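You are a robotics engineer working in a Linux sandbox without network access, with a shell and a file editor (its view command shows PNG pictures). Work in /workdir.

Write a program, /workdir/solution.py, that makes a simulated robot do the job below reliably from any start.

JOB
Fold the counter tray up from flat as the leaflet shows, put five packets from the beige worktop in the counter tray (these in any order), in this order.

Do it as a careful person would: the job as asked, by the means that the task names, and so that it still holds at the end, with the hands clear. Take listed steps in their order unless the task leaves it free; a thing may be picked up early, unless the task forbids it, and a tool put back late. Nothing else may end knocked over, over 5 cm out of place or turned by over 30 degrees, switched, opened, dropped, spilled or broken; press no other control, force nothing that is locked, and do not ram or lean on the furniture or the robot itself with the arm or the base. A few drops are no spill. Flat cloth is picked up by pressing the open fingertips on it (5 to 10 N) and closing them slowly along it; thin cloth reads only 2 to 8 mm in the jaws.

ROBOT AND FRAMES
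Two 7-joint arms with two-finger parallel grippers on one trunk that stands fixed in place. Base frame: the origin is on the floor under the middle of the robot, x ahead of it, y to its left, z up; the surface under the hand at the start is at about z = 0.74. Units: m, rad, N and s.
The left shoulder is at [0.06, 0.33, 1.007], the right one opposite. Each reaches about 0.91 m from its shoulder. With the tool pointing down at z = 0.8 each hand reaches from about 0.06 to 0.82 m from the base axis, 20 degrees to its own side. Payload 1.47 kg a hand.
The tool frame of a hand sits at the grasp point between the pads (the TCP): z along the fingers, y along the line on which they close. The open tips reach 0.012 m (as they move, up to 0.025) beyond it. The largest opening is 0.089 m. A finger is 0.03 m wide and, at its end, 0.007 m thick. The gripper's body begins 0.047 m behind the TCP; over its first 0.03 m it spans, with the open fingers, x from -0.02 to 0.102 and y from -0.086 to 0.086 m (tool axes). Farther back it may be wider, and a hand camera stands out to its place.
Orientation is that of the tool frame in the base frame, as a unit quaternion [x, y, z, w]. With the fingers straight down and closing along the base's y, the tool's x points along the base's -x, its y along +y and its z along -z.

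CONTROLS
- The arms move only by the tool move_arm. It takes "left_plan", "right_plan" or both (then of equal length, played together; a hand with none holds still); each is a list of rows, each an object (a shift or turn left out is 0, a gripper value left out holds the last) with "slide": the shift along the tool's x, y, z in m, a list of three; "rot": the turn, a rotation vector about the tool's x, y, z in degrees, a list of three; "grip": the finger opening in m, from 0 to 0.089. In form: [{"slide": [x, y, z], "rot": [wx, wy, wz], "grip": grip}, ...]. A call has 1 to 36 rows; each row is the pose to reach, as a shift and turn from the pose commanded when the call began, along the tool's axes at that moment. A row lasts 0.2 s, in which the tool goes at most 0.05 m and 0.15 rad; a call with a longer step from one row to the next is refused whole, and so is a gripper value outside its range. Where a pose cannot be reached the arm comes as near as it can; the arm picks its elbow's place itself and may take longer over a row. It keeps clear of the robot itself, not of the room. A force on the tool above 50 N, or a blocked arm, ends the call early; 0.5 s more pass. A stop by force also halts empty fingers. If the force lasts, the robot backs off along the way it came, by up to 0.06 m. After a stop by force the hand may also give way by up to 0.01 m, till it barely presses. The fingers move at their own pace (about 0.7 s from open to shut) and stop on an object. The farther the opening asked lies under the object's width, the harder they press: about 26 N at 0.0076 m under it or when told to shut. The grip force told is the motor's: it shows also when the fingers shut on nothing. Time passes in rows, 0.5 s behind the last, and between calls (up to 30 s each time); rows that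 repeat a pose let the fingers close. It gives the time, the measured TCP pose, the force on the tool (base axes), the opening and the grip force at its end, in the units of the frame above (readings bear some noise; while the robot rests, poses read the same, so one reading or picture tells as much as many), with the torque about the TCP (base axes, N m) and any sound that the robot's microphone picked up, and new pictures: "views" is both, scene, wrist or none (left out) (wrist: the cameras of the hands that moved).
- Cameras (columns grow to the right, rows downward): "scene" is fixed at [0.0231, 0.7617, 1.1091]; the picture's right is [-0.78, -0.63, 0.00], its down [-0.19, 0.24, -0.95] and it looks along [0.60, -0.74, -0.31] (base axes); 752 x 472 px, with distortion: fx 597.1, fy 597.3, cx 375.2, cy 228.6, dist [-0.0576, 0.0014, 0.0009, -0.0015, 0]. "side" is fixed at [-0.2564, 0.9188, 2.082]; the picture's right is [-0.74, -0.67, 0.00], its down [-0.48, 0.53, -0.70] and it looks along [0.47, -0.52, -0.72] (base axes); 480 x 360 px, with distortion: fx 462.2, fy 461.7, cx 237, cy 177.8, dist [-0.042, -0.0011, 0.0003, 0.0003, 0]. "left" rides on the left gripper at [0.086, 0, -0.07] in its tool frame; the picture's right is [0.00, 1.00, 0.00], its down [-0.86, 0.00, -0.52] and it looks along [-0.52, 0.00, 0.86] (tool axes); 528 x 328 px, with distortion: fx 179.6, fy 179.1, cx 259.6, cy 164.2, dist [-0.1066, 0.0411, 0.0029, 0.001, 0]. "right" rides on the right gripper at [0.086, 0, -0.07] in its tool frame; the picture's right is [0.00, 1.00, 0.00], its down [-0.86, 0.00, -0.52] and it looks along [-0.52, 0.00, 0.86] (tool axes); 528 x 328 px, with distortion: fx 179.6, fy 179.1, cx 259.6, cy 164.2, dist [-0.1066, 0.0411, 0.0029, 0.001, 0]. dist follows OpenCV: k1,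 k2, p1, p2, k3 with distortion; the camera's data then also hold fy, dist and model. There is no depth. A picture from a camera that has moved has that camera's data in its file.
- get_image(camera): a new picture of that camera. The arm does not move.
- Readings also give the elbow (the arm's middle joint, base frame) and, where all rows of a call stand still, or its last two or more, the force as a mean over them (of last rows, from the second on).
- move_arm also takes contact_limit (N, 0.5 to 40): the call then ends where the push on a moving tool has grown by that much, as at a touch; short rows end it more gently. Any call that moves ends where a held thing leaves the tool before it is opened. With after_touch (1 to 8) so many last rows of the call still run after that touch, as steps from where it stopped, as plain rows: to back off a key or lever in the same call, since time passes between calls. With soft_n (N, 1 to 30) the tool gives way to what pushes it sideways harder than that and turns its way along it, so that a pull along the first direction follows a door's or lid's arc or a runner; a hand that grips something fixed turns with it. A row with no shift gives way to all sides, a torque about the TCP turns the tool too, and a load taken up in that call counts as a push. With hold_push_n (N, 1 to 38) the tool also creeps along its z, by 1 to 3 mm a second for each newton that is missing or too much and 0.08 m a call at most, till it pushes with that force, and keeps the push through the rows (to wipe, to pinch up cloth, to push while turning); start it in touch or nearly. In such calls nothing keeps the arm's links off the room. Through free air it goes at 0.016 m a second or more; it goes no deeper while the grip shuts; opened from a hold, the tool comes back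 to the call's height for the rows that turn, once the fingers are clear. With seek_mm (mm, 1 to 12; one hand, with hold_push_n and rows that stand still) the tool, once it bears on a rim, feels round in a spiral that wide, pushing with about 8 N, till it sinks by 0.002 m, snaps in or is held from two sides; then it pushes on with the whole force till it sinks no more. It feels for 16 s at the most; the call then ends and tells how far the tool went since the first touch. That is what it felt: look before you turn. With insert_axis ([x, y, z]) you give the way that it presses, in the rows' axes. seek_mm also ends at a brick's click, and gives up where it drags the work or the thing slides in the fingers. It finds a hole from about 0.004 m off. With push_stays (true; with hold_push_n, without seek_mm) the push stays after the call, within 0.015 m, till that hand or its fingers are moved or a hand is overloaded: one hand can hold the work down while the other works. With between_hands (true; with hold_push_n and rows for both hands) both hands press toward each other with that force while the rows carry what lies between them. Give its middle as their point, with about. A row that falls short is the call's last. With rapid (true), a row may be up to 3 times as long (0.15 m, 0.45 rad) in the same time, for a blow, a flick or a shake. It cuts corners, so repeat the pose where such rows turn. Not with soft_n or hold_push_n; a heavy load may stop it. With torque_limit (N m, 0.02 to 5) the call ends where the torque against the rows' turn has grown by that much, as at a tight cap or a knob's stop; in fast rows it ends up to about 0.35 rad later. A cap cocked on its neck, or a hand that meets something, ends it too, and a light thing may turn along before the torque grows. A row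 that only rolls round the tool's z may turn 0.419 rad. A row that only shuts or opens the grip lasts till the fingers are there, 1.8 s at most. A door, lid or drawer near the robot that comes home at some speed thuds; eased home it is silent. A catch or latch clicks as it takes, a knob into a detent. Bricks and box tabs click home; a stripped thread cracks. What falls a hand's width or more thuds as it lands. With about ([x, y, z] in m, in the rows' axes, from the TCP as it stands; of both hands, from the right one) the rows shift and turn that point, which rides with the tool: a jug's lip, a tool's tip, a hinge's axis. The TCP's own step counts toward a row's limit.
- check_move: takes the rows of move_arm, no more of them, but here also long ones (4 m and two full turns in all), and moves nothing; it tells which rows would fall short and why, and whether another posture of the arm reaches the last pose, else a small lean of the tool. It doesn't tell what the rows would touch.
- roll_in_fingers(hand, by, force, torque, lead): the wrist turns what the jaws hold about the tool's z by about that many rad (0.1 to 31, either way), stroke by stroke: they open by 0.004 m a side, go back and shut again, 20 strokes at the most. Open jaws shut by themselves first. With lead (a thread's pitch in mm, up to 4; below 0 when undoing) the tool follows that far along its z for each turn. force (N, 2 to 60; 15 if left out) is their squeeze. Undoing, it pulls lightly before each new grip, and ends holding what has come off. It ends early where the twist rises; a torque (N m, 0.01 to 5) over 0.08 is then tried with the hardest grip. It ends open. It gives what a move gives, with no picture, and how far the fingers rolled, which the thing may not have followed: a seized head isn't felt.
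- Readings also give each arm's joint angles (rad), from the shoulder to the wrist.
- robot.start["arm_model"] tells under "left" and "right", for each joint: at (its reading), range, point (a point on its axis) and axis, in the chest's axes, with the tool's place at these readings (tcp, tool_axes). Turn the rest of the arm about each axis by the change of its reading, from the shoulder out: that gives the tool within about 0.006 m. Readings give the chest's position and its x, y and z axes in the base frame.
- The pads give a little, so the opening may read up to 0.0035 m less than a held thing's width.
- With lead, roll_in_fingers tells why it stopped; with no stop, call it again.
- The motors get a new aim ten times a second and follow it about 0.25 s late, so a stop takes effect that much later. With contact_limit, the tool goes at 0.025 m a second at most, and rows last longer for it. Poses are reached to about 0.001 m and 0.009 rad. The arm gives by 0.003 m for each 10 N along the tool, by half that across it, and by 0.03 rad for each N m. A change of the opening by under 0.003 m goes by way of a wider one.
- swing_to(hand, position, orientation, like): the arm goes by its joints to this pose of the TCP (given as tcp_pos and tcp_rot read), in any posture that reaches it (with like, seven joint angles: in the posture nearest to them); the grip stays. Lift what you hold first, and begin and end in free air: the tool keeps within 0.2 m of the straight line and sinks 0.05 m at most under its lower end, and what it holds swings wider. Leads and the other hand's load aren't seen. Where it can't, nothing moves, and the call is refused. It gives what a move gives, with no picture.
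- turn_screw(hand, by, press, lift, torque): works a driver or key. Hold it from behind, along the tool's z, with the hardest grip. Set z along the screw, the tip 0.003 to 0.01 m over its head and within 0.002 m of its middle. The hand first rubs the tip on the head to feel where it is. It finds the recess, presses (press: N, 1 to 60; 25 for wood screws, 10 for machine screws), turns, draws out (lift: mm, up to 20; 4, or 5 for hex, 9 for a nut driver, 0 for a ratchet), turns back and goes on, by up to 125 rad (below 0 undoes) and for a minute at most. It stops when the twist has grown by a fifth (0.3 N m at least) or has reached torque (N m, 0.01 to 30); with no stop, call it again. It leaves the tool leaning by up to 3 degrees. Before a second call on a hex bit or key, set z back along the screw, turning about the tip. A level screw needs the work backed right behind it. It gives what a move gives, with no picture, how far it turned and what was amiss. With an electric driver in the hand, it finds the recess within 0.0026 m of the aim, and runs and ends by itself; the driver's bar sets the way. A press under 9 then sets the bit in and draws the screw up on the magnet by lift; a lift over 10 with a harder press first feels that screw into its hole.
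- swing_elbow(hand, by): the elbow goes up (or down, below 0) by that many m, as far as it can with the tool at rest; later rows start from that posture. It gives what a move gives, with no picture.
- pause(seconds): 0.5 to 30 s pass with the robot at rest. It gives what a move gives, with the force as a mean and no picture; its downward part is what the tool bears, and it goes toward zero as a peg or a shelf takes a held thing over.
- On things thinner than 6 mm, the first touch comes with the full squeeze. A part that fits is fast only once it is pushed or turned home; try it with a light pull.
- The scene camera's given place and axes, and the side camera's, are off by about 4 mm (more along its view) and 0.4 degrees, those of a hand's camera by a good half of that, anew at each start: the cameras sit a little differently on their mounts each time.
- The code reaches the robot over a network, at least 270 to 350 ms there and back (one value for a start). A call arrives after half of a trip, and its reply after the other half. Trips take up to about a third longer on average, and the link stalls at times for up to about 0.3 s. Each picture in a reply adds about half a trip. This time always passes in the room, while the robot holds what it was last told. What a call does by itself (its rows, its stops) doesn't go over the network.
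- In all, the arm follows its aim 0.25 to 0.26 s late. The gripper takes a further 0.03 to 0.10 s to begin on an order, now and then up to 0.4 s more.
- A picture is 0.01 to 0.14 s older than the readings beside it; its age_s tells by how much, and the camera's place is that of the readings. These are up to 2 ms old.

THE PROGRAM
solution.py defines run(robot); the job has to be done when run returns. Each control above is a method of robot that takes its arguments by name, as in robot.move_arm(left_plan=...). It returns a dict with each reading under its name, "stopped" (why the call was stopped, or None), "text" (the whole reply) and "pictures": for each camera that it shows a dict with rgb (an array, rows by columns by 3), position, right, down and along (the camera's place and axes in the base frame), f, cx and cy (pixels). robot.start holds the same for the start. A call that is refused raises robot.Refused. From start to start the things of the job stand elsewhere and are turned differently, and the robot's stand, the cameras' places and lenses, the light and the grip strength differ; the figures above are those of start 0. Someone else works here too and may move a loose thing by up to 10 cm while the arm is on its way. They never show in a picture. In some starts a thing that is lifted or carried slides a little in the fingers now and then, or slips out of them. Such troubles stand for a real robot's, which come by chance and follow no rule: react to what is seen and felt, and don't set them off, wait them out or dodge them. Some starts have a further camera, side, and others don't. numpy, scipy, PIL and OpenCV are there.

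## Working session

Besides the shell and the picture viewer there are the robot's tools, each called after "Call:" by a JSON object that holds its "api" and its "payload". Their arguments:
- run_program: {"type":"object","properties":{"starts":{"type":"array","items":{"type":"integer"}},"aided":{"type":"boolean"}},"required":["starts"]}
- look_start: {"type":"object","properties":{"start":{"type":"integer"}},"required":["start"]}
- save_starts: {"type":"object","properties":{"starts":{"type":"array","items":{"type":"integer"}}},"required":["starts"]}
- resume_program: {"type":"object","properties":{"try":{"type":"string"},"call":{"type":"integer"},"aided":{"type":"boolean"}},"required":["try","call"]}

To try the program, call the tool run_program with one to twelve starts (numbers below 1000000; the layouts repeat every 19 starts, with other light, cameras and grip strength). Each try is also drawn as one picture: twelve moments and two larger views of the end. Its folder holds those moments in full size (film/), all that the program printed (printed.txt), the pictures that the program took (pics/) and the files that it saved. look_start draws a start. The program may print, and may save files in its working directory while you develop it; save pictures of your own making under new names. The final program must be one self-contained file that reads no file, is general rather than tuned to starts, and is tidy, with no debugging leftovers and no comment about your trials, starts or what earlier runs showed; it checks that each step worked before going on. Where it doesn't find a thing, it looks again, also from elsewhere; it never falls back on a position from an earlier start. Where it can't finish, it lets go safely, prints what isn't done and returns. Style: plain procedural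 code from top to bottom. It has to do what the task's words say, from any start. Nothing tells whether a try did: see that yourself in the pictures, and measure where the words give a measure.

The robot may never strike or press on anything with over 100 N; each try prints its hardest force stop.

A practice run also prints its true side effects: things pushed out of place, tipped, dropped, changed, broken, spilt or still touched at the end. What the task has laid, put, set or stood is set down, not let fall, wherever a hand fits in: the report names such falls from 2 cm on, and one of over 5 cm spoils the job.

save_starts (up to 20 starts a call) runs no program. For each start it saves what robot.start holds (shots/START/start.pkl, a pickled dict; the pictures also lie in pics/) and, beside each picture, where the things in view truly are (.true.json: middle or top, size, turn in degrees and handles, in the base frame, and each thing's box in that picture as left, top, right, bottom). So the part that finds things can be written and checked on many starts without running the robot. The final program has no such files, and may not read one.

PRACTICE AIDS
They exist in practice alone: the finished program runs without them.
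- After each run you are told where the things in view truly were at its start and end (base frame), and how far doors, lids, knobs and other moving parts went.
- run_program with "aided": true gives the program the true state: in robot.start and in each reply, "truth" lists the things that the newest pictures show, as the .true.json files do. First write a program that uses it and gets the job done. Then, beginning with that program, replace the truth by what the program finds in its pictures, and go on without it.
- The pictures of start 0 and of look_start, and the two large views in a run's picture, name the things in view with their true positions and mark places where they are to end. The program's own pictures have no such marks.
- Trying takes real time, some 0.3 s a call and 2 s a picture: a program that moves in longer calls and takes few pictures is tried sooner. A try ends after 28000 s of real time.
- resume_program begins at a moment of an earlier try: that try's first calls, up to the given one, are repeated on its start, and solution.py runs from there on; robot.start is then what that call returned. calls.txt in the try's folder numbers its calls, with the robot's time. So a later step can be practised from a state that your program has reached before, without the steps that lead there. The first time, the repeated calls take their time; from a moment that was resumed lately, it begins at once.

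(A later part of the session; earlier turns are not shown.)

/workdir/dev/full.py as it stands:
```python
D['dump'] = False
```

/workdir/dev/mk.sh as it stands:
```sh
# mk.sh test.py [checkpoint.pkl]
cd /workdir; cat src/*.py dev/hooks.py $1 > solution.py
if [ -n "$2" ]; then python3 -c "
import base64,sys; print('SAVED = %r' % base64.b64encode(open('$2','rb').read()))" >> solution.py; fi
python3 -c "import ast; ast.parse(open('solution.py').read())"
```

```bash
cd /workdir && cat src/6_packets.py src/7_main.py; cat dev/hooks.py; cat dev/short.sh dev/lg.sh dev/c.sh dev/last.sh
```

```text
# ---------------------------------------------------------------- packets, and room to work

GRASP_HEIGHT, GRASP_OPENING, SQUEEZE, CARRY = 0.031, 0.062, 0.030, 0.105
FINGER_BOX = ((0.015, PACKET_WIDTH / 2 + 0.012),)
# Packets lie crosswise in the tray and in a zigzag, which leaves room for the fingers: places from its middle.
ZIGZAG = np.array([(0.028 * (-1) ** abs(i), 0.048 * i, np.pi / 2) for i in range(-2, 3)])


def box_points(box):
    return place_grid((0, 0, 0), (*box, 0), (box[0] / 3, box[1] / 3, 1))


def hand_for(place):
    return "left" if place[1] > state["tray"][1] else "right"


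def grasp_at(hand, place, heading=-45):
    """The pose that closes across a packet, with the camera nearest that heading. Far off, the wrist leans back."""
    c, u, _ = axes(place)
    camera = min((u, -u), key=lambda way: abs(heading_of(hand, pointing_down(way)) - heading))
    home = (SHOULDER * (1, SIDE[hand], 1) - c) * (1, 1, 0)
    for lean in range(0, 36, 5):
        pose = c + UP * GRASP_HEIGHT, leaning(home, lean) @ pointing_down(camera), GRASP_OPENING
        if stretch(hand, raised(pose, CRUISE - GRASP_HEIGHT)) < REACH:
            break
    lowest = np.abs(pose[1][2]) @ (0.015, GRASP_OPENING / 2 + 0.007, tip_length(GRASP_OPENING))
    return raised(pose, max(lowest + 0.003 - GRASP_HEIGHT, 0))


def is_far(place):
    return grasp_at(hand_for(place), place)[1][2, 2] > -0.99


def by_its_ends(place):
    """Whether a packet lies so near a wall or another packet that the fingers have more room at its ends."""
    walls = [(HALF_LENGTH - 0.004, HALF_WIDTH)]
    outside = np.sign(clearance(state["tray"], axes(place)[0], walls))
    others = [other for other in state["packets"] + state["inside"] if np.linalg.norm((other - place)[:2]) > 0.025]

    def finger_room(*box):
        points = in_base(place, box_points(box))
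        return min([(outside * clearance(state["tray"], points, walls)).min() - 0.012]
                   + [clearance(other, points, PACKET_BOX).min() + 0.008 for other in others])

    return finger_room(0.015, 0.039) < min(0, finger_room(0.052, 0.015) - 0.004)


def holding(hand):
    return hand in state["taken"] and measured(hand)[2] > SQUEEZE and state["reply"][hand + "_gripper_force"] > 3


def find_again(hand, place):
    """Look at a packet on the worktop from right above it."""
    for _ in range(4):
        travel({hand: raised(grasp_at(hand, place), CRUISE - GRASP_HEIGHT)})
        views = look([hand])
        found = find_packets(views, place[:2], (0.025, 0.025), 1)
        if not found:
            break
        shift, place = np.linalg.norm((found[0] - place)[:2]), found[0]
        if shift < 0.015:
            return place
    raise Failed("a packet was not where it had been seen")


def pick(hand, place):
    """Grip the packet at that place. Gives the pose that does."""
    grasp = opened(grasp_at(hand, place + (0, 0, np.pi / 2)), 0.089) if by_its_ends(place) else grasp_at(hand, place)
    travel({hand: raised(grasp, 0.06)})
    lower({hand: grasp})
    move({hand: [opened(grasp, SQUEEZE)] * 2})
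    state["taken"] = {hand: grasp}
    if not holding(hand):
        raise Failed("the fingers closed on no packet")
    return grasp


def set_down(hand, goal, slack=0.018):
    """Carry the held packet to the goal, lower it till it bears on something, and let go."""
    goal = opened(goal, SQUEEZE)
    travel({hand: raised(goal, CARRY - GRASP_HEIGHT)}, CARRY)
    if holding(hand):
        move({hand: [raised(goal, -0.005)]}, 0.005, contact_limit=3)
    if not holding(hand):
        raise Failed("a packet slipped out of the fingers")
    if measured(hand)[0][2] > goal[0][2] + slack:
        raise Failed("a packet met something on its way down")
    release = opened(measured(hand), min(measured(hand)[2] + 0.0095, 0.089))
    move({hand: [release] * 2})
    state["taken"] = {}
    move({hand: [raised(release, CRUISE - GRASP_HEIGHT)]}, 0.02)


def in_the_way(packet, places):
    """Whether a packet lies where the blank slides through these places, or where the hands fold it at the last."""
    hull = packet_parts([packet])[0]
    return clearance(places[-1], hull, WORKSPACE).min() < 0 or any(clearance(place, hull, BLANK + FLANKS).min() < 0.008 for place in places)


def park(index, places):
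    """Move a packet to the nearest free spot within easy reach that is out of the tray's way."""
    packet = state["packets"][index]
    hand = hand_for(packet)
    spots = place_grid(packet, (0.3, 0.3, 0), (0.015, 0.015, 1))
    good = (room("to_edge", spots) > 0.06) & (room("to_back", spots) > 0.08) & (spots[:, 1] * SIDE[hand] > 0.05)
    good &= np.hypot(spots[:, 0] - SHOULDER[0], np.abs(spots[:, 1]) - SHOULDER[1]) < REACH - 0.04
    for other in state["packets"][:index] + state["packets"][index + 1:]:
        good &= np.linalg.norm((spots - other)[:, :2], axis=1) > 0.095
    spots = sorted(spots[good], key=lambda spot: np.linalg.norm(spot - packet))
    nudges = [(0.015 * a, 0.015 * b, 0) for a, b in CORNERS]
    spot = next((spot for spot in spots if not any(in_the_way(spot + nudge, places) for nudge in nudges)), None)
    if spot is None:
        raise Failed("there was no free spot for a packet")
    packet = find_again(hand, packet)
    grasp = pick(hand, packet)
    set_down(hand, (grasp[0] + np.r_[(spot - packet)[:2], 0], *grasp[1:]))
    state["packets"][index] = np.r_[spot[:2], packet[2]]
    travel({hand: lookout(hand)})


def shortfall(places, back):
    """By how much each place misses what the next folds need, with that hand at the far wall: at most 0 is good."""
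    def at(*points):
        return in_base(places, [(u, v, 0) for u, v in points])[..., :2]

    def overreach(hand, u, v):
        return np.hypot(np.linalg.norm(at((u * SIDE[hand], v))[:, 0] - SHOULDER[:2] * (1, SIDE[hand]), axis=1), 0.1) - REACH

    if min(state["folds"]["wall", side] for side in (1, -1)) < 60:
        borne = at((0, -0.145), (0.153, -0.09), (-0.153, -0.09), (0.285, 0), (-0.285, 0))
        needs = [overreach(back, 0.018, 0.168), 0.2 * (0.02 - places[:, 2] * SIDE[back]), 0.45 - places[:, 0]]
    else:
        borne = at((0.153, -0.105), (-0.153, -0.105), (0.285, -0.02), (-0.285, -0.02))
        needs = [overreach(hand, 0.16, 0.13) for hand in HANDS] + [0.43 - places[:, 0]]
    tall = at(*[(u, 0.129) for u in np.linspace(-0.22, 0.22, 7)], (0.26, 0.07), (-0.26, 0.07))
    return np.max(needs + [0.005 - room("to_edge", borne).min(axis=1), 0.06 - room("to_back", tall).min(axis=1),
                           np.abs(places[:, 1]) - 0.15, 0.2 * (np.abs(places[:, 2]) - 0.45)], axis=0)


def working_place():
    """The nearest place where the tray can be folded, and the hand for its far wall there."""
    for hand in HANDS:
        if shortfall(state["tray"][None], hand)[0] <= 0:
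            return state["tray"], hand
    places = place_grid((0.55, 0, 0), (0.12, 0.15, 0.45), (0.005, 0.01, 0.025))
    effort = np.linalg.norm((places - state["tray"]) * (1, 1, 0.25), axis=1)
    cost = np.array([effort + 20 * np.maximum(shortfall(places, hand) + 0.015, 0) for hand in HANDS])
    hand, best = np.unravel_index(np.argmin(cost), cost.shape)
    return places[best], HANDS[hand]


def slide_tray(goal):
    """Take the card lightly between two pads at its ends and slide it to the goal."""
    for lean in range(0, 25, 4):
        if max(stretch(hand, end_pose(hand, (at_ends(hand)[2], 0), 4.5, side=-lean)) for hand in HANDS) < REACH - 0.01:
            break
    pose = flank(at_ends, dict.fromkeys(HANDS, -lean))
    move({hand: [pose(hand, 0.008, 0, (0, 1)), pose(hand, 0, 0, (5, 1))] for hand in HANDS}, 0.004)
    for state["tray"] in np.linspace(state["tray"], goal, 4)[1:]:
        move({hand: [pose(hand, 0, 0.0005, (5, 0))] for hand in HANDS}, 0.008)
    move({hand: [pose(hand, 0.008, 0.001), pose(hand, 0.008, 0.07)] for hand in HANDS})
    locate_tray()


def make_room():
    """Bring the tray to where both hands can fold it, with no packet in the way."""
    for _ in range(3):
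        goal, state["back"] = working_place()
        places = np.linspace(state["tray"], goal, 8)
        for index, packet in enumerate(state["packets"]):
            if in_the_way(packet, places):
                park(index, places)
        locate_tray()
        if np.linalg.norm((goal - state["tray"]) * (1, 1, 0.25)) < 0.012:
            return
        slide_tray(goal)


def from_tray(slot):
    """A place that is given from the tray's middle, in the base frame."""
    return np.r_[in_base(state["tray"], [(slot[1], slot[0], 0)])[0, :2], state["tray"][2] + slot[2]]


def plan_slots():
    """Places from the tray's middle, from right to left, for the packets that are not yet in it, and how crowded they are."""
    count = PACKET_COUNT - len(state["inside"])
    spots = place_grid((0, 0, 0), (0.028, 0.096, 0), (0.007, 0.008, 1))
    slots = np.vstack([spots, spots + (0, 0, np.pi / 2)])
    places = np.array([from_tray(slot) for slot in slots])
    points = in_base(places, np.vstack([box_points(box) for box in PACKET_BOX + FINGER_BOX]))

    def overlap(place, boxes):
        return np.maximum(0.002 - clearance(place, points, boxes), 0).sum(axis=1)

    def cost(plan):
        return alone[plan].sum() + np.triu(paired[plan][:, plan], 1).sum()

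    alone = 0.01 * np.linalg.norm((slots[:, None] - ZIGZAG) * (1, 1, 0.01), axis=2).min(axis=1)
    alone += sum(overlap(place, PACKET_BOX) for place in state["inside"])
    paired = np.array([overlap(place, PACKET_BOX + FINGER_BOX) for place in places])
    paired = (paired + paired.T) / 2
    plans = [list(np.argsort(alone)[:count])] + np.random.default_rng(0).integers(len(slots), size=(300, count)).tolist()
    for plan in plans:
        for _ in range(4 * count):
            plan.pop(0)
            plan.append(np.argmin(alone + paired[plan].sum(axis=0)))
    plan = min(plans, key=cost)
    return sorted(slots[plan], key=lambda slot: slot[1]), cost(plan)


def straighten():
    """Take the packet that lies most askew in the tray to a place where it leaves room for the rest."""
    askew = [min(np.linalg.norm((from_tray(slot) - packet)[:2]) for slot in ZIGZAG) for packet in state["inside"]]
    packet = state["inside"].pop(np.argmax(askew))
    goal = min((from_tray(slot) for slot in plan_slots()[0]), key=lambda place: np.linalg.norm((place - packet)[:2]))
    hand = hand_for(packet)
    travel({OTHER[hand]: lookout(OTHER[hand], 0.19, 0.26)})
    turned = np.pi / 2 * by_its_ends(packet)
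    pick(hand, packet)
    set_down(hand, grasp_at(hand, goal + (0, 0, turned)))
    state["inside"].append(goal)


def stow(hand, packet, slot):
    """Put a packet in the tray."""
    travel({OTHER[hand]: lookout(OTHER[hand], 0.19, 0.26)})
    packet = find_again(hand, packet)
    if by_its_ends(packet):
        raise Failed("there was no room to grip a packet")
    pick(hand, packet)
    travel({hand: opened(raised(grasp_at(hand, from_tray(slot)), CARRY - GRASP_HEIGHT + CARD), SQUEEZE)}, CARRY)
    if holding(hand):
        confirm_tray(HANDS)
    set_down(hand, raised(grasp_at(hand, from_tray(slot)), CARD))


def fill_tray():
    """Stow the packets from the tray's middle outward, so that none is carried over another, and count them."""
    for index, packet in enumerate(state["packets"]):
        if is_far(packet) or by_its_ends(packet):
            park(index, [state["tray"]])
    if state["packets"] and plan_slots()[1] > 0.05:
        straighten()
    slots = plan_slots()[0] if state["packets"] else []
    state["packets"].sort(key=lambda packet: abs(packet[1] - state["tray"][1]))
    while state["packets"]:
        hand = hand_for(state["packets"][0])
        count = sum(hand_for(packet) == hand for packet in state["packets"])
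        stow(hand, state["packets"][0], slots.pop(count - 1 if hand == "right" else -count))
        state["packets"].pop(0)
    locate_tray()
    look_inside()
    if len(state["inside"]) < PACKET_COUNT:
        raise Failed(f"only {len(state['inside'])} packets were seen in the tray")


# ---------------------------------------------------------------- the job

def begin(robot):
    folds = {("wall", side): 0.0 for side in (1, -1)}
    folds.update({("ear", side, end): 0.0 for side in (1, -1) for end in (1, -1)})
    folds.update({(crease, end): 0.0 for crease in FLAP for end in (1, -1)})
    state.update(robot=robot, reply=robot.start, table=0.74, mount={hand: np.zeros(6) for hand in HANDS},
                 beige={}, folds=folds, packets=[], inside=[], taken={}, clicks=0, tabs={1: 0, -1: 0})
    state["aim"] = {hand: measured(hand) for hand in HANDS}


def let_go():
    """Ease every push, put a held packet back where it lay, and lift both hands clear."""
    for hand in HANDS:
        with contextlib.suppress(Failed):
            position, rotation, opening = measured(hand)
            if np.linalg.norm(force_on(hand)) > 4:
                move({hand: [(position + unit(force_on(hand)) * 0.004, rotation, state["aim"][hand][2])]})
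            if holding(hand):
                set_down(hand, state["taken"][hand], CARRY)
            elif opening > CARD and state["reply"][hand + "_gripper_force"] > 3:
                move({hand: [opened(state["aim"][hand], opening + 0.015)] * 2})
    state["taken"] = {}
    for hand in HANDS:
        with contextlib.suppress(Failed):
            move({hand: [raised(state["aim"][hand], max(state["table"] + CRUISE - measured(hand)[0][2], 0))]}, 0.02)


def persist(step, arguments, tries):
    """Do a step. Where it fails, let go, look at everything anew, clear the way and try again."""
    for attempt in range(tries):
        try:
            if attempt and step is not survey:
                take_stock()
            if attempt and step not in (survey, make_room, fill_tray):
                make_room()
            return step(*arguments)
        except Failed:
            let_go()
            if attempt == tries - 1:
                raise


def run(robot):
    begin(robot)
    steps = (("find the tray", survey, (), 1),
             ("make room", make_room, (), 6),
             ("fold the long walls up", fold_walls, (), 6),
             ("bring the ends within reach", make_room, (), 6),
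             ("fold the left ears in", fold_ears, ("left",), 6),
             ("fold the right ears in", fold_ears, ("right",), 6),
             ("roll the left end over and lock it", fold_end, ("left",), 6),
             ("roll the right end over and lock it", fold_end, ("right",), 6),
             ("put five packets in the tray", fill_tray, (), 12))
    for i, (_, step, arguments, tries) in enumerate(steps):
        try:
            persist(step, arguments, tries)
        except Failed as failure:
            print(f"Stopped: {failure}. Not done: {'; '.join(left[0] for left in steps[i:])}.")
            return
    with contextlib.suppress(Failed):
        travel({hand: lookout(hand, 0.25, 0.26) for hand in HANDS})
    print("The tray is folded and locked, and five packets lie in it.")

# ======================================================== dev hooks
import sys, pickle, base64, time as _time
np.set_printoptions(precision=1, suppress=True, linewidth=250)
_LOG = open('log.txt', 'w')
D = dict(calls=0, truth={}, packets=[], verbose=True, scene=False, seen=set())
def log(*a): print(*a, file=_LOG, flush=True)
def _wrap(a): return (a + np.pi / 2) % np.pi - np.pi / 2
def _note(r):
    tr = r.get('truth')
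    if not tr: return
    if isinstance(tr, dict): tr = tr.get('things', tr)
    D['prev_packets'] = D.get('now_packets', []); D['now_packets'] = [t for t in tr if t['name'] == 'packet']; D['last_packets'] = D['now_packets'] + D['prev_packets']
    for t in tr:
        if t['name'] == 'packet': D['packets'] = [p for p in D['packets'] if np.hypot(p['centre'][0] - t['centre'][0], p['centre'][1] - t['centre'][1]) > 0.03] + [t]
        else: D['truth'][t['name']] = t
def _pl(t): return np.array([t['centre'][0], t['centre'][1], _wrap(np.radians(t['yaw'] - 90))])
def _err(a, b): return np.r_[(a[:2] - b[:2]) * 1000, np.degrees(_wrap(a[2] - b[2]))]
def true_folds():
    T = D['truth']
    if 'counter tray' not in T: return {}
    c, u, v = axes(_pl(T['counter tray'])); f = {}
    for n, t in T.items():
        if 'now' not in t: continue
        d = np.array(t['pivot']) - c; e, s = int(np.sign(d @ u)), int(np.sign(d @ v))
        k = ('ear', s, e) if 'ear' in n else ('outer', e) if 'outer' in n else ('inner', e) if 'inner' in n else ('top', e) if 'top' in n else ('wall', s)
        f[k] = t['now']
    return f
def angles():
    f = true_folds()
    if not f: return ''
    g = lambda *k: '%.0f' % f[k] if k in f else '?'
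    return 'W %s %s | ' % (g('wall', 1), g('wall', -1)) + ' | '.join('%s E %s %s F %s %s %s' % (n, g('ear', 1, e), g('ear', -1, e), g('outer', e), g('top', e), g('inner', e)) for n, e in (('L', 1), ('R', -1))) + (' tilt %s' % D['truth']['counter tray']['tilt'] if D['truth']['counter tray']['tilt'] else '')
def tray_err():
    return str(_err(state['tray'], _pl(D['truth']['counter tray']))) if 'counter tray' in D['truth'] and 'tray' in state else ''
class Spy:
    def __init__(s, robot): s._r = robot; s.start = robot.start; s.Refused = robot.Refused; _note(robot.start)
    def __getattr__(s, n):
        f = getattr(s._r, n)
        def g(**kw):
            r = f(**kw); D['calls'] += 1; _note(r)
            if r.get('heard'): log('      heard', r['heard'])
            if r.get('stopped'): log('      STOP', D['calls'], r['stopped'][:130])
            if n != 'check_move' and 'out of reach' in r.get('text', ''): log('      REACH', [l for l in r['text'].split('\n') if 'out of reach' in l][0][:220])
            return r
        return g
_move = move
def move(ways, step=0.04, **options):
    fr = sys._getframe(1); who = '%s:%d' % (fr.f_code.co_name, fr.f_lineno - fr.f_code.co_firstlineno)
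    try: return _move(ways, step, **options)
    finally:
        if D['verbose'] and fr.f_code.co_name not in ('travel', 'feel_down'):
            if D['scene']: state['robot'].get_image(camera='scene')
            c, u, v = axes(state['tray']) if 'tray' in state else (0, np.eye(3)[1], np.eye(3)[0]); B = np.array([u, v, UP])
            log('   %d %s' % (D['calls'], who), ' | '.join('%s e%s f%s g%.1f/%.0f' % (h[0], B @ (measured(h)[0] - ways[h][-1][0]) * 1000 if h in ways else '', np.round(B @ force_on(h)).astype(int), measured(h)[2] * 1000, state['reply'][h + '_gripper_force']) for h in HANDS if h in ways or np.linalg.norm(force_on(h)) > 3).replace('  ', ' ').replace('[ ', '['), angles() if D['scene'] else '')
def _logged(name, after):
    f = globals()[name]
    def g(*a, **k):
        r = f(*a, **k); after(r, *a, **k); return r
    globals()[name] = g
_logged('locate_tray', lambda r, free=(): log('  located', D['calls'], np.round(state['tray'] * (1000, 1000, 57.3)).astype(int), 'err', tray_err(), D['fit'], ' '.join('%s=%.0f' % (''.join(map(str, k)), state['folds'][k]) for k in sorted({*free, ('wall', 1), ('wall', -1)})), '||', angles()))
_logged('confirm_tray', lambda r, hands: log('  confirmed err', tray_err(), D['fit']))
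_logged('feel_down', lambda r, poses: log('  felt', {h[0]: round(1000 * x, 1) for h, x in r.items()}))
def packet_errs():
    return [np.round(min((_err(q, _pl(t)) for t in D['packets']), key=lambda e: np.hypot(*e[:2]))).astype(int) for q in state['packets']] if D['packets'] else len(state['packets'])
_logged('survey', lambda r: log('survey', np.round(state['tray'] * (1000, 1000, 57.3)).astype(int), 'err', tray_err(), 'mounts', *[m * 1000 for m in state['mount'].values()], 'packets', *np.atleast_1d(packet_errs())))
def checkpoint(name):
    log('== %s call %d t=%.0f' % (name, D['calls'], state['reply']['time']))
    pickle.dump((D['calls'], {k: v for k, v in state.items() if k not in ('robot', 'reply')}), open('cp_%d.pkl' % D['calls'], 'wb'))
_begin = begin
def begin(robot):
    _begin(Spy(robot))
    if 'SAVED' in globals():
        D['calls'], saved = pickle.loads(base64.b64decode(SAVED)); state.update(saved); state['taken'] = {}; D['steps'] = 0
        state['reply'] = state['robot'].pause(seconds=0.5)
_fit_outline = fit_outline
def fit_outline(*a, **k):
    r = _fit_outline(*a, **k); D['fit'] = 'share %.2f sd %s' % (r[2], r[1][:3] * (1000, 1000, 57.3)); return r
_fit_tray = fit_tray
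def fit_tray(views, place, free=(), mounts=False):
    r = _fit_tray(views, place, free, mounts)
    if r is None or D.get('dump'):
        if r is None: log('  NOFIT', D['calls'], D['fit'], angles())
        pickle.dump(([{k: (x.astype(np.float16) if getattr(x, 'ndim', 0) == 2 and x.size > 100 else x) for k, x in w.items()} for w in views], place, free, {k: v for k, v in state.items() if k not in ('robot', 'reply')}, D['truth']), open('fit_%d.pkl' % D['calls'], 'wb'))
    return r
def dump_views(name, views):
    pickle.dump((views, {k: v for k, v in state.items() if k not in ('robot', 'reply')}, D['truth'], D.get('last_packets', [])), open('%s_%d.pkl' % (name, D['calls']), 'wb'))

_persist = persist
def persist(step, arguments, tries):
    name = step.__name__ + str(arguments or '')
    D['steps'] = D.get('steps', 0) + 1
    if D['steps'] <= state.get('done_steps', 0): return
    if D['steps'] > D.get('stop_after', 99): raise Failed('dev stop')
    _persist(step, arguments, tries); state['done_steps'] = D['steps']; checkpoint(name + ' ' + angles())
_let_go = let_go
def let_go():
    import traceback; e = sys.exc_info()[1]
    log('FAILED', D['calls'], e, [(f.name, f.lineno) for f in traceback.extract_tb(e.__traceback__)][1:5] if e else '', angles()); state['robot'].get_image(camera='scene'); log('   now', angles()); _let_go()
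_find_inside = find_inside
def find_inside(views):
    r = _find_inside(views)
    if D.get('dump_inside', True): dump_views('inside', [{k: (x.astype(np.float16) if getattr(x, 'ndim', 0) == 2 and x.size > 100 else x) for k, x in w.items()} for w in views])
    log('  inside', len(r), *[np.round(min((_err(q, _pl(t)) for t in D['last_packets']), key=lambda e: np.hypot(*e[:2]))).astype(int) for q in r] if D.get('last_packets') else []); return r
_logged('take_stock', lambda r: log('  stock', len(state['inside']), *[np.round(p * (1000, 1000, 57.3)).astype(int) for p in state['packets']]))
_logged('park', lambda r, i, places: log('  parked', np.round(state['packets'][i] * (1000, 1000, 57.3)).astype(int)))
_logged('working_place', lambda r: log('  working place', np.round(r[0] * (1000, 1000, 57.3)).astype(int), r[1]))
_logged('plan_slots', lambda r: log('  slots %.3f' % r[1], *[np.round(p * (1000, 1000, 57.3)).astype(int) for p in r[0]]))
def joint_log():
    _g = Spy.__getattr__
    def getattr_(s, n):
        f = _g(s, n)
        def g(**kw):
            r = f(**kw)
            if n in ('move_arm', 'pause'):
                log('    J', D['calls'], *['%s %s p %s F %s' % (h[0], np.round(np.degrees(r[h + '_joint angles']), 1), np.round(np.array(r[h + '_tcp_pos']) * 1000, 1), np.round(r[h + '_contact_force']).astype(int)) for h in HANDS])
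            return r
        return g
    Spy.__getattr__ = getattr_
def tray_z():
    T = D['truth']; t = T.get('counter tray')
    return 'z %.1f' % ((t['centre'][2] - 0.7415) * 1000) if t else ''
def pads(hand):
    p, R, g = measured(hand); c, u, v = axes(_pl(D['truth']['counter tray'])); out = u * SIDE[hand]
    y = R[:, 1] * np.sign(R[:, 1] @ out); tip = p + R[:, 2] * tip_length(g) - c
    return 'in(%.0f,%.0f) out(%.0f,%.0f) lean %.0f' % (*[1000 * x for q in (tip - y * g / 2, tip + y * g / 2) for x in (q @ out, q[2])], np.degrees(np.arcsin(-R[:, 2] @ out)))
def flap_state(hand):
    f = true_folds(); a = [f.get((k, SIDE[hand]), np.nan) for k in FLAP]; L = flap_line(*a) * 1000
    return 'F %.0f %.0f %.0f edge(%.0f,%.0f) E %.0f %.0f tilt %s %s' % (*a, *L[3], f.get(('ear', 1, SIDE[hand]), np.nan), f.get(('ear', -1, SIDE[hand]), np.nan), D['truth']['counter tray']['tilt'], tray_z())
def show(hand, tag=''):
    state['robot'].get_image(camera='scene'); c, u, v = axes(state['tray'])
    log('  *', D['calls'], tag, pads(hand), 'f', np.round(np.array([u * SIDE[hand], v, UP]) @ force_on(hand)).astype(int), 'g%.1f/%.0f' % (measured(hand)[2] * 1000, state['reply'][hand + '_gripper_force']), flap_state(hand), 'tray', tray_err())
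def rowwise(hand, poses, step, tag='', every=1):
    rows = short_rows([{hand: p} for p in poses], step)
    for i in range(0, len(rows), every):
        move({hand: [r[hand] for r in rows[i:i + every]]}, 0.05); show(hand, tag)
def sync(hand):
    D['verbose'] = False
    state['robot'].get_image(camera='scene')
    state['aim'] = {h: measured(h) for h in HANDS}
    state['tray'] = _pl(D['truth']['counter tray']); show(hand, 'start')
sh /workdir/dev/lg.sh ${1:-1} "$2" | sed -E 's/np.float64//g; s/ e\[[^]]*\]//g; s/ sd \[[^]]*\]//; s/-0 /0 /g; s/ \| L E 0 0 F 0 0 -?0 \| R E 0 0 F 0 0 -?0//; s/stopped in //; s/; the commanded.*//' | cut -c1-170
# lg.sh [n runs] [grep pattern]
for d in $(ls -d /workdir/runs/* | tail -${1:-1}); do echo "## $d"; grep -E "${2:-.}" $d/log.txt | sed -E 's/\[ +/[/g; s/([^ ]) +/\1 /g' | cut -c1-250; tail -4 $d/printed.txt | cut -c1-250; done
# c.sh RUN FROM TO [exclude]
sed -E 's/\[ +/[/g; s/([^ ]) +/\1 /g; s/np.float64//g; s/ sd \[[^]]*\]//; s/ e\[[^]]*\]//g; s/-0 /0 /g; s/ \| L E 0 0 F 0 0 -?0 \| R E 0 0 F 0 0 -?0//; s/stopped in //; s/; the commanded.*//' /workdir/runs/$1/log.txt | awk -v a=$2 -v b=$3 '{n=0; if ($1 ~ /^[0-9]+$/) n=$1; else if ($2 ~ /^[0-9]+$/ && $1 != "stock" && $1 != "inside") n=$2; if (n) cur=n+0; if (cur>=a && cur<=b) print}' | grep -vE "${4:-hold_tray|confirmed|felt}" | cut -c1-200
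cd /workdir; for r in $(ls runs | tail -${1:-1}); do echo "# $r"; sh dev/c.sh $r 0 999 'hold_tray|confirmed|felt|press_end:[59]|lock_end:(7|18|21) |stock|working|let_go' | sed -E 's/W [0-9?]+ [0-9?]+ \| L E 90 90 F 90 9[0-9] 8[0-9] \|//; s/l e f\[[^]]*\] g0\.[0-9]\/[0-9]+ \| //; s/ear[-0-9=]+ //g'; tail -3 runs/$r/printed.txt | cut -c1-200; done; date
```

```bash
cd /workdir && sh dev/mk.sh dev/full.py
```

```text
(no output)
```

Call:
{"api": "run_program", "payload": {"starts": [28,47,51,56,61,64], "aided": true}}

```text
start 28: the program ran to its end; ended at 811 s after 373 calls; force stops 0; side effects: none; picture: runs/108_start28/film.png
truly, at the start (base frame, m): counter tray middle [0.517, 0.157, 0.741], turned 77.0 degrees; packet middle [0.472, -0.281, 0.76], turned -61.0 degrees; counter tray inside top [0.513, 0.158, 0.743], turned 77.0 degrees; packet middle [0.525, 0.501, 0.76], turned -109.0 degrees; packet middle [0.646, -0.246, 0.76], turned -52.0 degrees; packet middle [0.398, 0.465, 0.76], turned -90.0 degrees; packet middle [0.679, 0.47, 0.76], turned -63.0 degrees; counter tray right back ear middle [0.458, 0.359, 0.741], turned to 0.0 degrees (shut 90.0, open 0.0); counter tray right inner wall middle [0.569, 0.39, 0.741], turned to 0.0 degrees (shut 90.0, open 0.0); counter tray right wall top middle [0.563, 0.362, 0.741], turned to 0.0 degrees (shut 90.0, open 0.0); counter tray right outer wall middle [0.556, 0.332, 0.741], turned to 0.0 degrees (shut 90.0, open 0.0); counter tray left front ear middle [0.576, -0.045, 0.741], turned to 0.0 degrees (shut 90.0, open 0.0); counter tray left outer wall middle [0.477, -0.019, 0.741], turned to 0.0 degrees (shut 90.0, open 0.0); counter tray left wall top middle [0.471,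 -0.048, 0.741], turned to 0.0 degrees (shut 90.0, open 0.0); counter tray left inner wall middle [0.464, -0.077, 0.741], turned to 0.0 degrees (shut 90.0, open 0.0); counter tray right front ear middle [0.656, 0.314, 0.741], turned to 0.0 degrees (shut 90.0, open 0.0)
truly, at the end (base frame, m): counter tray middle [0.481, 0.133, 0.741], turned 69.0 degrees; packet middle [0.507, 0.121, 0.763], turned 159.0 degrees; counter tray inside top [0.477, 0.134, 0.743], turned 69.0 degrees; packet middle [0.47, 0.188, 0.763], turned 159.0 degrees; packet middle [0.542, 0.212, 0.763], turned 159.0 degrees; packet middle [0.437, 0.098, 0.763], turned -21.0 degrees; packet middle [0.473, 0.032, 0.763], turned -21.0 degrees; counter tray right wall top middle [0.534, 0.273, 0.794], turned to 94.2 degrees (shut 90.0, open 0.0); counter tray left wall top middle [0.427, -0.007, 0.794], turned to 93.4 degrees (shut 90.0, open 0.0); counter tray right outer wall middle [0.535, 0.276, 0.768], turned to 89.5 degrees (shut 90.0, open 0.0); counter tray left outer wall middle [0.426, -0.011, 0.768], turned to 89.5 degrees (shut 90.0, open 0.0); counter tray left inner wall middle [0.428, -0.004, 0.768], turned to 85.9 degrees (shut 90.0, open 0.0); counter tray right inner wall middle [0.533, 0.27, 0.768], turned to 85.0 degrees (shut 90.0, open 0.0); counter tray left back ear middle [0.386, 0.008, 0.769], turned to 89.6 degrees (shut 90.0, open 0.0); counter tray right front ear middle [0.575, 0.257, 0.769], turned to 89.6 degrees (shut 90.0, open 0.0); counter tray right back ear middle [0.493, 0.289, 0.769], turned to 89.6 degrees (shut 90.0, open 0.0)
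truly, parts that move: counter tray right back ear turns from 90 (shut) to 0 (open) degrees: 0 at the start, -21.2 to 148.7 on the way, 89.6 at the end; counter tray right inner wall turns from 90 (shut) to 0 (open) degrees: 0 at the start, 0 to 109.2 on the way, 85 at the end; counter tray right wall top turns from 90 (shut) to 0 (open) degrees: 0 at the start, 0 to 97.9 on the way, 94.2 at the end; counter tray right outer wall turns from 90 (shut) to 0 (open) degrees: 0 at the start, -0.1 to 92.4 on the way, 89.5 at the end; counter tray left front ear turns from 90 (shut) to 0 (open) degrees: 0 at the start, -23.6 to 159.1 on the way, 89.6 at the end; counter tray left outer wall turns from 90 (shut) to 0 (open) degrees: 0 at the start, 0 to 90.6 on the way, 89.5 at the end; counter tray left wall top turns from 90 (shut) to 0 (open) degrees: 0 at the start, 0 to 97.9 on the way, 93.4 at the end; counter tray left inner wall turns from 90 (shut) to 0 (open) degrees: 0 at the start, 0 to 110.9 on the way, 85.9 at the end
The tray is folded and locked, and five packets lie in it.

start 47: the program ran to its end; ended at 1102 s after 591 calls; force stops 1, the hardest at 50 N; side effects: none; picture: runs/108_start47/film.png
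truly, at the start (base frame, m): counter tray middle [0.517, 0.157, 0.741], turned 77.0 degrees; packet middle [0.472, -0.281, 0.76], turned -61.0 degrees; counter tray inside top [0.513, 0.158, 0.743], turned 77.0 degrees; packet middle [0.525, 0.501, 0.76], turned -109.0 degrees; packet middle [0.646, -0.246, 0.76], turned -52.0 degrees; packet middle [0.398, 0.465, 0.76], turned -90.0 degrees; packet middle [0.679, 0.47, 0.76], turned -63.0 degrees; counter tray right back ear middle [0.458, 0.359, 0.741], turned to 0.0 degrees (shut 90.0, open 0.0); counter tray right inner wall middle [0.569, 0.39, 0.741], turned to 0.0 degrees (shut 90.0, open 0.0); counter tray left inner wall middle [0.464, -0.077, 0.741], turned to 0.0 degrees (shut 90.0, open 0.0); counter tray left wall top middle [0.471, -0.048, 0.741], turned to 0.0 degrees (shut 90.0, open 0.0); counter tray right wall top middle [0.563, 0.362, 0.741], turned to 0.0 degrees (shut 90.0, open 0.0); counter tray left outer wall middle [0.477, -0.019, 0.741], turned to 0.0 degrees (shut 90.0, open 0.0); counter tray right outer wall middle [0.556, 0.332, 0.741], turned to 0.0 degrees (shut 90.0, open 0.0); counter tray left back ear middle [0.377, -0.001, 0.741], turned to 0.0 degrees (shut 90.0, open 0.0); counter tray left front ear middle [0.576, -0.045, 0.741], turned to 0.0 degrees (shut 90.0, open 0.0)
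truly, at the end (base frame, m): counter tray middle [0.432, 0.139, 0.741], turned 72.0 degrees; packet middle [0.397, 0.49, 0.76], turned -89.0 degrees; counter tray inside top [0.428, 0.141, 0.743], turned 72.0 degrees; packet middle [0.525, 0.501, 0.76], turned -109.0 degrees; packet middle [0.646, -0.246, 0.76], turned -52.0 degrees; packet middle [0.679, 0.47, 0.76], turned -63.0 degrees; packet middle [0.472, -0.281, 0.76], turned -61.0 degrees; counter tray right wall top middle [0.479, 0.282, 0.794], turned to 94.5 degrees (shut 90.0, open 0.0); counter tray right inner wall middle [0.478, 0.278, 0.768], turned to 84.7 degrees (shut 90.0, open 0.0); counter tray right outer wall middle [0.48, 0.285, 0.768], turned to 89.5 degrees (shut 90.0, open 0.0); counter tray right front ear middle [0.521, 0.268, 0.769], turned to 89.6 degrees (shut 90.0, open 0.0); counter tray right back ear middle [0.437, 0.296, 0.769], turned to 89.6 degrees (shut 90.0, open 0.0); counter tray left inner wall middle [0.358, -0.086, 0.752], turned to 12.1 degrees (shut 90.0, open 0.0); counter tray left wall top middle [0.366, -0.06, 0.743], turned to 8.0 degrees (shut 90.0, open 0.0); counter tray left back ear middle [0.343, 0.009, 0.769], turned to 87.0 degrees (shut 90.0, open 0.0); counter tray left front ear middle [0.427, -0.017, 0.769], turned to 89.3 degrees (shut 90.0, open 0.0)
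truly, parts that move: counter tray right back ear turns from 90 (shut) to 0 (open) degrees: 0 at the start, -12.9 to 151.2 on the way, 89.6 at the end; counter tray right inner wall turns from 90 (shut) to 0 (open) degrees: 0 at the start, 0 to 109.1 on the way, 84.7 at the end; counter tray left inner wall turns from 90 (shut) to 0 (open) degrees: 0 at the start, 0 to 30.4 on the way, 12.1 at the end; counter tray left wall top turns from 90 (shut) to 0 (open) degrees: 0 at the start, 0 to 22.7 on the way, 8 at the end; counter tray right wall top turns from 90 (shut) to 0 (open) degrees: 0 at the start, 0 to 97.8 on the way, 94.5 at the end; counter tray left outer wall turns from 90 (shut) to 0 (open) degrees: 0 at the start, 0 to 12.8 on the way, 0.5 at the end; counter tray right outer wall turns from 90 (shut) to 0 (open) degrees: 0 at the start, -0.1 to 93 on the way, 89.5 at the end; counter tray left back ear turns from 90 (shut) to 0 (open) degrees: 0 at the start, -12.9 to 148.7 on the way, 87 at the end
Stopped: an end flap stayed flat. Not done: roll the right end over and lock it; put five packets in the tray.

start 51: the program ran to its end; ended at 774 s after 363 calls; force stops 0; side effects: none; picture: runs/108_start51/film.png
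truly, at the start (base frame, m): counter tray middle [0.585, 0.008, 0.741], turned -91.0 degrees; packet middle [0.463, 0.286, 0.76], turned -81.0 degrees; counter tray inside top [0.589, 0.008, 0.743], turned -91.0 degrees; packet middle [0.653, -0.437, 0.76], turned -61.0 degrees; packet middle [0.457, -0.302, 0.76], turned -79.0 degrees; packet middle [0.541, 0.342, 0.76], turned -91.0 degrees; packet middle [0.735, 0.294, 0.76], turned -80.0 degrees; counter tray left front ear middle [0.487, 0.194, 0.741], turned to 0.0 degrees (shut 90.0, open 0.0); counter tray right front ear middle [0.48, -0.174, 0.741], turned to 0.0 degrees (shut 90.0, open 0.0); counter tray left wall top middle [0.589, 0.218, 0.741], turned to 0.0 degrees (shut 90.0, open 0.0); counter tray left outer wall middle [0.589, 0.188, 0.741], turned to 0.0 degrees (shut 90.0, open 0.0); counter tray left inner wall middle [0.59, 0.247, 0.741], turned to 0.0 degrees (shut 90.0, open 0.0); counter tray front wall middle [0.482, 0.01, 0.741], turned to 0.0 degrees (shut 90.0, open 0.0); counter tray right outer wall middle [0.581, -0.172, 0.741], turned to 0.0 degrees (shut 90.0, open 0.0); counter tray right wall top middle [0.581, -0.202, 0.741], turned to 0.0 degrees (shut 90.0, open 0.0); counter tray right inner wall middle [0.58, -0.231, 0.741], turned to 0.0 degrees (shut 90.0, open 0.0)
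truly, at the end (base frame, m): counter tray middle [0.511, 0.039, 0.741], turned -80.0 degrees; packet middle [0.475, 0.082, 0.763], turned -171.0 degrees; counter tray inside top [0.515, 0.04, 0.743], turned -80.0 degrees; packet middle [0.522, 0.139, 0.763], turned -170.0 degrees; packet middle [0.538, 0.043, 0.763], turned -170.0 degrees; packet middle [0.489, -0.015, 0.763], turned 10.0 degrees; packet middle [0.556, -0.052, 0.763], turned 9.0 degrees; counter tray left wall top middle [0.485, 0.187, 0.794], turned to 92.9 degrees (shut 90.0, open 0.0); counter tray right wall top middle [0.536, -0.109, 0.794], turned to 94.3 degrees (shut 90.0, open 0.0); counter tray left outer wall middle [0.484, 0.19, 0.768], turned to 89.5 degrees (shut 90.0, open 0.0); counter tray right outer wall middle [0.537, -0.112, 0.768], turned to 89.5 degrees (shut 90.0, open 0.0); counter tray left inner wall middle [0.486, 0.183, 0.768], turned to 86.4 degrees (shut 90.0, open 0.0); counter tray right inner wall middle [0.536, -0.105, 0.768], turned to 84.9 degrees (shut 90.0, open 0.0); counter tray left back ear middle [0.528, 0.195, 0.769], turned to 89.6 degrees (shut 90.0, open 0.0); counter tray right front ear middle [0.493, -0.116, 0.769], turned to 89.6 degrees (shut 90.0, open 0.0); counter tray right back ear middle [0.58, -0.101, 0.769], turned to 89.6 degrees (shut 90.0, open 0.0)
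truly, parts that move: counter tray left front ear turns from 90 (shut) to 0 (open) degrees: 0 at the start, -23 to 148.8 on the way, 89.6 at the end; counter tray right front ear turns from 90 (shut) to 0 (open) degrees: 0 at the start, -23 to 152.4 on the way, 89.6 at the end; counter tray left wall top turns from 90 (shut) to 0 (open) degrees: 0 at the start, 0 to 97.8 on the way, 92.9 at the end; counter tray left outer wall turns from 90 (shut) to 0 (open) degrees: 0 at the start, -0.1 to 92.2 on the way, 89.5 at the end; counter tray left inner wall turns from 90 (shut) to 0 (open) degrees: 0 at the start, 0 to 110.4 on the way, 86.4 at the end; counter tray front wall turns from 90 (shut) to 0 (open) degrees: 0 at the start, 0 to 146 on the way, 86 at the end; counter tray right outer wall turns from 90 (shut) to 0 (open) degrees: 0 at the start, 0 to 90.6 on the way, 89.5 at the end; counter tray right wall top turns from 90 (shut) to 0 (open) degrees: 0 at the start, 0 to 97.9 on the way, 94.3 at the end
The tray is folded and locked, and five packets lie in it.

start 56: the program ran to its end; ended at 923 s after 433 calls; force stops 0; side effects: none; picture: runs/108_start56/film.png
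truly, at the start (base frame, m): counter tray middle [0.645, 0.074, 0.741], turned -81.0 degrees; packet middle [0.513, -0.34, 0.76], turned -123.0 degrees; counter tray inside top [0.649, 0.075, 0.743], turned -81.0 degrees; packet middle [0.79, -0.3, 0.76], turned -53.0 degrees; packet middle [0.625, 0.407, 0.76], turned -96.0 degrees; packet middle [0.821, 0.397, 0.76], turned -78.0 degrees; packet middle [0.477, 0.433, 0.76], turned -96.0 degrees; counter tray right front ear middle [0.572, -0.124, 0.741], turned to 0.0 degrees (shut 90.0, open 0.0); counter tray left front ear middle [0.516, 0.241, 0.741], turned to 0.0 degrees (shut 90.0, open 0.0); counter tray front wall middle [0.543, 0.058, 0.741], turned to 0.0 degrees (shut 90.0, open 0.0); counter tray left wall top middle [0.612, 0.281, 0.741], turned to 0.0 degrees (shut 90.0, open 0.0); counter tray left outer wall middle [0.617, 0.252, 0.741], turned to 0.0 degrees (shut 90.0, open 0.0); counter tray left inner wall middle [0.608, 0.31, 0.741], turned to 0.0 degrees (shut 90.0, open 0.0); counter tray right outer wall middle [0.672, -0.104, 0.741], turned to 0.0 degrees (shut 90.0, open 0.0); counter tray right wall top middle [0.677, -0.133, 0.741], turned to 0.0 degrees (shut 90.0, open 0.0); counter tray right inner wall middle [0.681, -0.162, 0.741], turned to 0.0 degrees (shut 90.0, open 0.0)
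truly, at the end (base frame, m): counter tray middle [0.542, 0.093, 0.741], turned -87.0 degrees; packet middle [0.563, 0.189, 0.763], turned -177.0 degrees; counter tray inside top [0.546, 0.093, 0.743], turned -87.0 degrees; packet middle [0.511, 0.138, 0.763], turned -177.0 degrees; packet middle [0.516, 0.043, 0.763], turned 4.0 degrees; packet middle [0.567, 0.091, 0.763], turned -173.0 degrees; packet middle [0.574, -0.001, 0.763], turned 3.0 degrees; counter tray right wall top middle [0.55, -0.057, 0.794], turned to 93.5 degrees (shut 90.0, open 0.0); counter tray left wall top middle [0.534, 0.243, 0.794], turned to 92.8 degrees (shut 90.0, open 0.0); counter tray right outer wall middle [0.55, -0.06, 0.768], turned to 89.5 degrees (shut 90.0, open 0.0); counter tray left outer wall middle [0.533, 0.246, 0.768], turned to 89.5 degrees (shut 90.0, open 0.0); counter tray right inner wall middle [0.55, -0.053, 0.768], turned to 85.7 degrees (shut 90.0, open 0.0); counter tray right front ear middle [0.506, -0.059, 0.769], turned to 89.6 degrees (shut 90.0, open 0.0); counter tray right back ear middle [0.594, -0.055, 0.769], turned to 89.6 degrees (shut 90.0, open 0.0); counter tray left inner wall middle [0.534, 0.239, 0.768], turned to 86.4 degrees (shut 90.0, open 0.0); counter tray left back ear middle [0.577, 0.245, 0.769], turned to 89.6 degrees (shut 90.0, open 0.0)
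truly, parts that move: counter tray right front ear turns from 90 (shut) to 0 (open) degrees: 0 at the start, -26.9 to 149.2 on the way, 89.6 at the end; counter tray left front ear turns from 90 (shut) to 0 (open) degrees: 0 at the start, -26.9 to 146.3 on the way, 89.6 at the end; counter tray front wall turns from 90 (shut) to 0 (open) degrees: 0 at the start, 0 to 147.3 on the way, 86 at the end; counter tray left wall top turns from 90 (shut) to 0 (open) degrees: 0 at the start, 0 to 97.8 on the way, 92.8 at the end; counter tray left outer wall turns from 90 (shut) to 0 (open) degrees: 0 at the start, -0.1 to 91.7 on the way, 89.5 at the end; counter tray left inner wall turns from 90 (shut) to 0 (open) degrees: 0 at the start, 0 to 110.9 on the way, 86.4 at the end; counter tray right outer wall turns from 90 (shut) to 0 (open) degrees: 0 at the start, 0 to 90.5 on the way, 89.5 at the end; counter tray right wall top turns from 90 (shut) to 0 (open) degrees: 0 at the start, 0 to 97.9 on the way, 93.5 at the end
The tray is folded and locked, and five packets lie in it.

start 61: the program ran to its end; ended at 827 s after 406 calls; force stops 0; side effects: none; picture: runs/108_start61/film.png
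truly, at the start (base frame, m): counter tray middle [0.581, -0.022, 0.741], turned 68.0 degrees; packet middle [0.441, 0.365, 0.76], turned -97.0 degrees; counter tray inside top [0.577, -0.02, 0.743], turned 68.0 degrees; packet middle [0.719, -0.268, 0.76], turned -93.0 degrees; packet middle [0.7, 0.298, 0.76], turned -86.0 degrees; packet middle [0.51, -0.358, 0.76], turned -98.0 degrees; packet middle [0.509, 0.263, 0.76], turned -64.0 degrees; counter tray left back ear middle [0.417, -0.154, 0.741], turned to 0.0 degrees (shut 90.0, open 0.0); counter tray left outer wall middle [0.513, -0.188, 0.741], turned to 0.0 degrees (shut 90.0, open 0.0); counter tray right back ear middle [0.555, 0.187, 0.741], turned to 0.0 degrees (shut 90.0, open 0.0); counter tray left wall top middle [0.502, -0.216, 0.741], turned to 0.0 degrees (shut 90.0, open 0.0); counter tray left inner wall middle [0.491, -0.243, 0.741], turned to 0.0 degrees (shut 90.0, open 0.0); counter tray right inner wall middle [0.67, 0.2, 0.741], turned to 0.0 degrees (shut 90.0, open 0.0); counter tray right wall top middle [0.659, 0.173, 0.741], turned to 0.0 degrees (shut 90.0, open 0.0); counter tray back wall middle [0.485, 0.017, 0.741], turned to 0.0 degrees (shut 90.0, open 0.0); counter tray right outer wall middle [0.648, 0.145, 0.741], turned to 0.0 degrees (shut 90.0, open 0.0)
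truly, at the end (base frame, m): counter tray middle [0.52, -0.021, 0.741], turned 71.0 degrees; packet middle [0.511, 0.03, 0.763], turned 161.0 degrees; counter tray inside top [0.517, -0.02, 0.743], turned 71.0 degrees; packet middle [0.544, -0.031, 0.763], turned 161.0 degrees; packet middle [0.477, -0.059, 0.763], turned -7.0 degrees; packet middle [0.513, -0.119, 0.763], turned -20.0 degrees; packet middle [0.58, 0.06, 0.763], turned 160.0 degrees; counter tray left wall top middle [0.471, -0.163, 0.794], turned to 92.9 degrees (shut 90.0, open 0.0); counter tray right wall top middle [0.57, 0.121, 0.794], turned to 94.1 degrees (shut 90.0, open 0.0); counter tray left outer wall middle [0.47, -0.166, 0.768], turned to 89.5 degrees (shut 90.0, open 0.0); counter tray right outer wall middle [0.571, 0.124, 0.768], turned to 89.5 degrees (shut 90.0, open 0.0); counter tray left inner wall middle [0.472, -0.159, 0.768], turned to 86.4 degrees (shut 90.0, open 0.0); counter tray left front ear middle [0.512, -0.177, 0.769], turned to 89.6 degrees (shut 90.0, open 0.0); counter tray left back ear middle [0.429, -0.148, 0.769], turned to 89.6 degrees (shut 90.0, open 0.0); counter tray right inner wall middle [0.569, 0.117, 0.768], turned to 85.1 degrees (shut 90.0, open 0.0); counter tray right front ear middle [0.612, 0.106, 0.769], turned to 89.6 degrees (shut 90.0, open 0.0)
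truly, parts that move: counter tray left back ear turns from 90 (shut) to 0 (open) degrees: 0 at the start, -21.1 to 153.1 on the way, 89.6 at the end; counter tray left outer wall turns from 90 (shut) to 0 (open) degrees: 0 at the start, 0 to 90.6 on the way, 89.5 at the end; counter tray right back ear turns from 90 (shut) to 0 (open) degrees: 0 at the start, -21.1 to 150.1 on the way, 89.6 at the end; counter tray left wall top turns from 90 (shut) to 0 (open) degrees: 0 at the start, 0 to 97.9 on the way, 92.9 at the end; counter tray left inner wall turns from 90 (shut) to 0 (open) degrees: 0 at the start, 0 to 109.4 on the way, 86.4 at the end; counter tray right inner wall turns from 90 (shut) to 0 (open) degrees: 0 at the start, 0 to 109.2 on the way, 85.1 at the end; counter tray right wall top turns from 90 (shut) to 0 (open) degrees: 0 at the start, 0 to 97.8 on the way, 94.1 at the end; counter tray back wall turns from 90 (shut) to 0 (open) degrees: 0 at the start, 0 to 145.3 on the way, 86 at the end
The tray is folded and locked, and five packets lie in it.

start 64: the program ran to its end; ended at 810 s after 382 calls; force stops 0; side effects: none; picture: runs/108_start64/film.png
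truly, at the start (base frame, m): counter tray middle [0.528, 0.044, 0.741], turned -106.0 degrees; packet middle [0.419, -0.334, 0.76], turned -77.0 degrees; counter tray inside top [0.531, 0.043, 0.743], turned -106.0 degrees; packet middle [0.616, -0.302, 0.76], turned -66.0 degrees; packet middle [0.644, 0.433, 0.76], turned -88.0 degrees; packet middle [0.4, 0.437, 0.76], turned -103.0 degrees; packet middle [0.397, 0.29, 0.76], turned -108.0 degrees; counter tray right wall top middle [0.469, -0.158, 0.741], turned to 0.0 degrees (shut 90.0, open 0.0); counter tray right outer wall middle [0.477, -0.129, 0.741], turned to 0.0 degrees (shut 90.0, open 0.0); counter tray right inner wall middle [0.461, -0.186, 0.741], turned to 0.0 degrees (shut 90.0, open 0.0); counter tray right front ear middle [0.378, -0.104, 0.741], turned to 0.0 degrees (shut 90.0, open 0.0); counter tray right back ear middle [0.574, -0.162, 0.741], turned to 0.0 degrees (shut 90.0, open 0.0); counter tray left front ear middle [0.482, 0.249, 0.741], turned to 0.0 degrees (shut 90.0, open 0.0); counter tray front wall middle [0.429, 0.073, 0.741], turned to 0.0 degrees (shut 90.0, open 0.0); counter tray back wall middle [0.627, 0.015, 0.741], turned to 0.0 degrees (shut 90.0, open 0.0); counter tray left outer wall middle [0.578, 0.217, 0.741], turned to 0.0 degrees (shut 90.0, open 0.0)
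truly, at the end (base frame, m): counter tray middle [0.476, 0.04, 0.741], turned -103.0 degrees; packet middle [0.499, 0.031, 0.763], turned 172.0 degrees; counter tray inside top [0.48, 0.039, 0.743], turned -103.0 degrees; packet middle [0.437, -0.002, 0.763], turned -12.0 degrees; packet middle [0.478, -0.062, 0.763], turned -13.0 degrees; packet middle [0.462, 0.091, 0.763], turned 165.0 degrees; packet middle [0.52, 0.129, 0.763], turned 167.0 degrees; counter tray right wall top middle [0.441, -0.106, 0.795], turned to 90.3 degrees (shut 90.0, open 0.0); counter tray left wall top middle [0.51, 0.186, 0.794], turned to 91.3 degrees (shut 90.0, open 0.0); counter tray right outer wall middle [0.44, -0.109, 0.768], turned to 89.4 degrees (shut 90.0, open 0.0); counter tray left outer wall middle [0.511, 0.19, 0.768], turned to 89.4 degrees (shut 90.0, open 0.0); counter tray right inner wall middle [0.442, -0.102, 0.768], turned to 88.9 degrees (shut 90.0, open 0.0); counter tray left inner wall middle [0.509, 0.183, 0.768], turned to 87.9 degrees (shut 90.0, open 0.0); counter tray right front ear middle [0.398, -0.096, 0.769], turned to 89.6 degrees (shut 90.0, open 0.0); counter tray right back ear middle [0.484, -0.116, 0.769], turned to 89.6 degrees (shut 90.0, open 0.0); counter tray left back ear middle [0.553, 0.176, 0.769], turned to 89.6 degrees (shut 90.0, open 0.0)
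truly, parts that move: counter tray right wall top turns from 90 (shut) to 0 (open) degrees: 0 at the start, 0 to 97.9 on the way, 90.3 at the end; counter tray right outer wall turns from 90 (shut) to 0 (open) degrees: 0 at the start, 0 to 90.5 on the way, 89.4 at the end; counter tray right inner wall turns from 90 (shut) to 0 (open) degrees: 0 at the start, 0 to 108.6 on the way, 88.9 at the end; counter tray right front ear turns from 90 (shut) to 0 (open) degrees: 0 at the start, -20.5 to 155.6 on the way, 89.6 at the end; counter tray right back ear turns from 90 (shut) to 0 (open) degrees: 0 at the start, -45.7 to 152.7 on the way, 89.6 at the end; counter tray left front ear turns from 90 (shut) to 0 (open) degrees: 0 at the start, -20.5 to 150.7 on the way, 89.6 at the end; counter tray front wall turns from 90 (shut) to 0 (open) degrees: 0 at the start, 0 to 145.1 on the way, 86 at the end; counter tray back wall turns from 90 (shut) to 0 (open) degrees: 0 at the start, 0 to 152.6 on the way, 86 at the end
The tray is folded and locked, and five packets lie in it.
```

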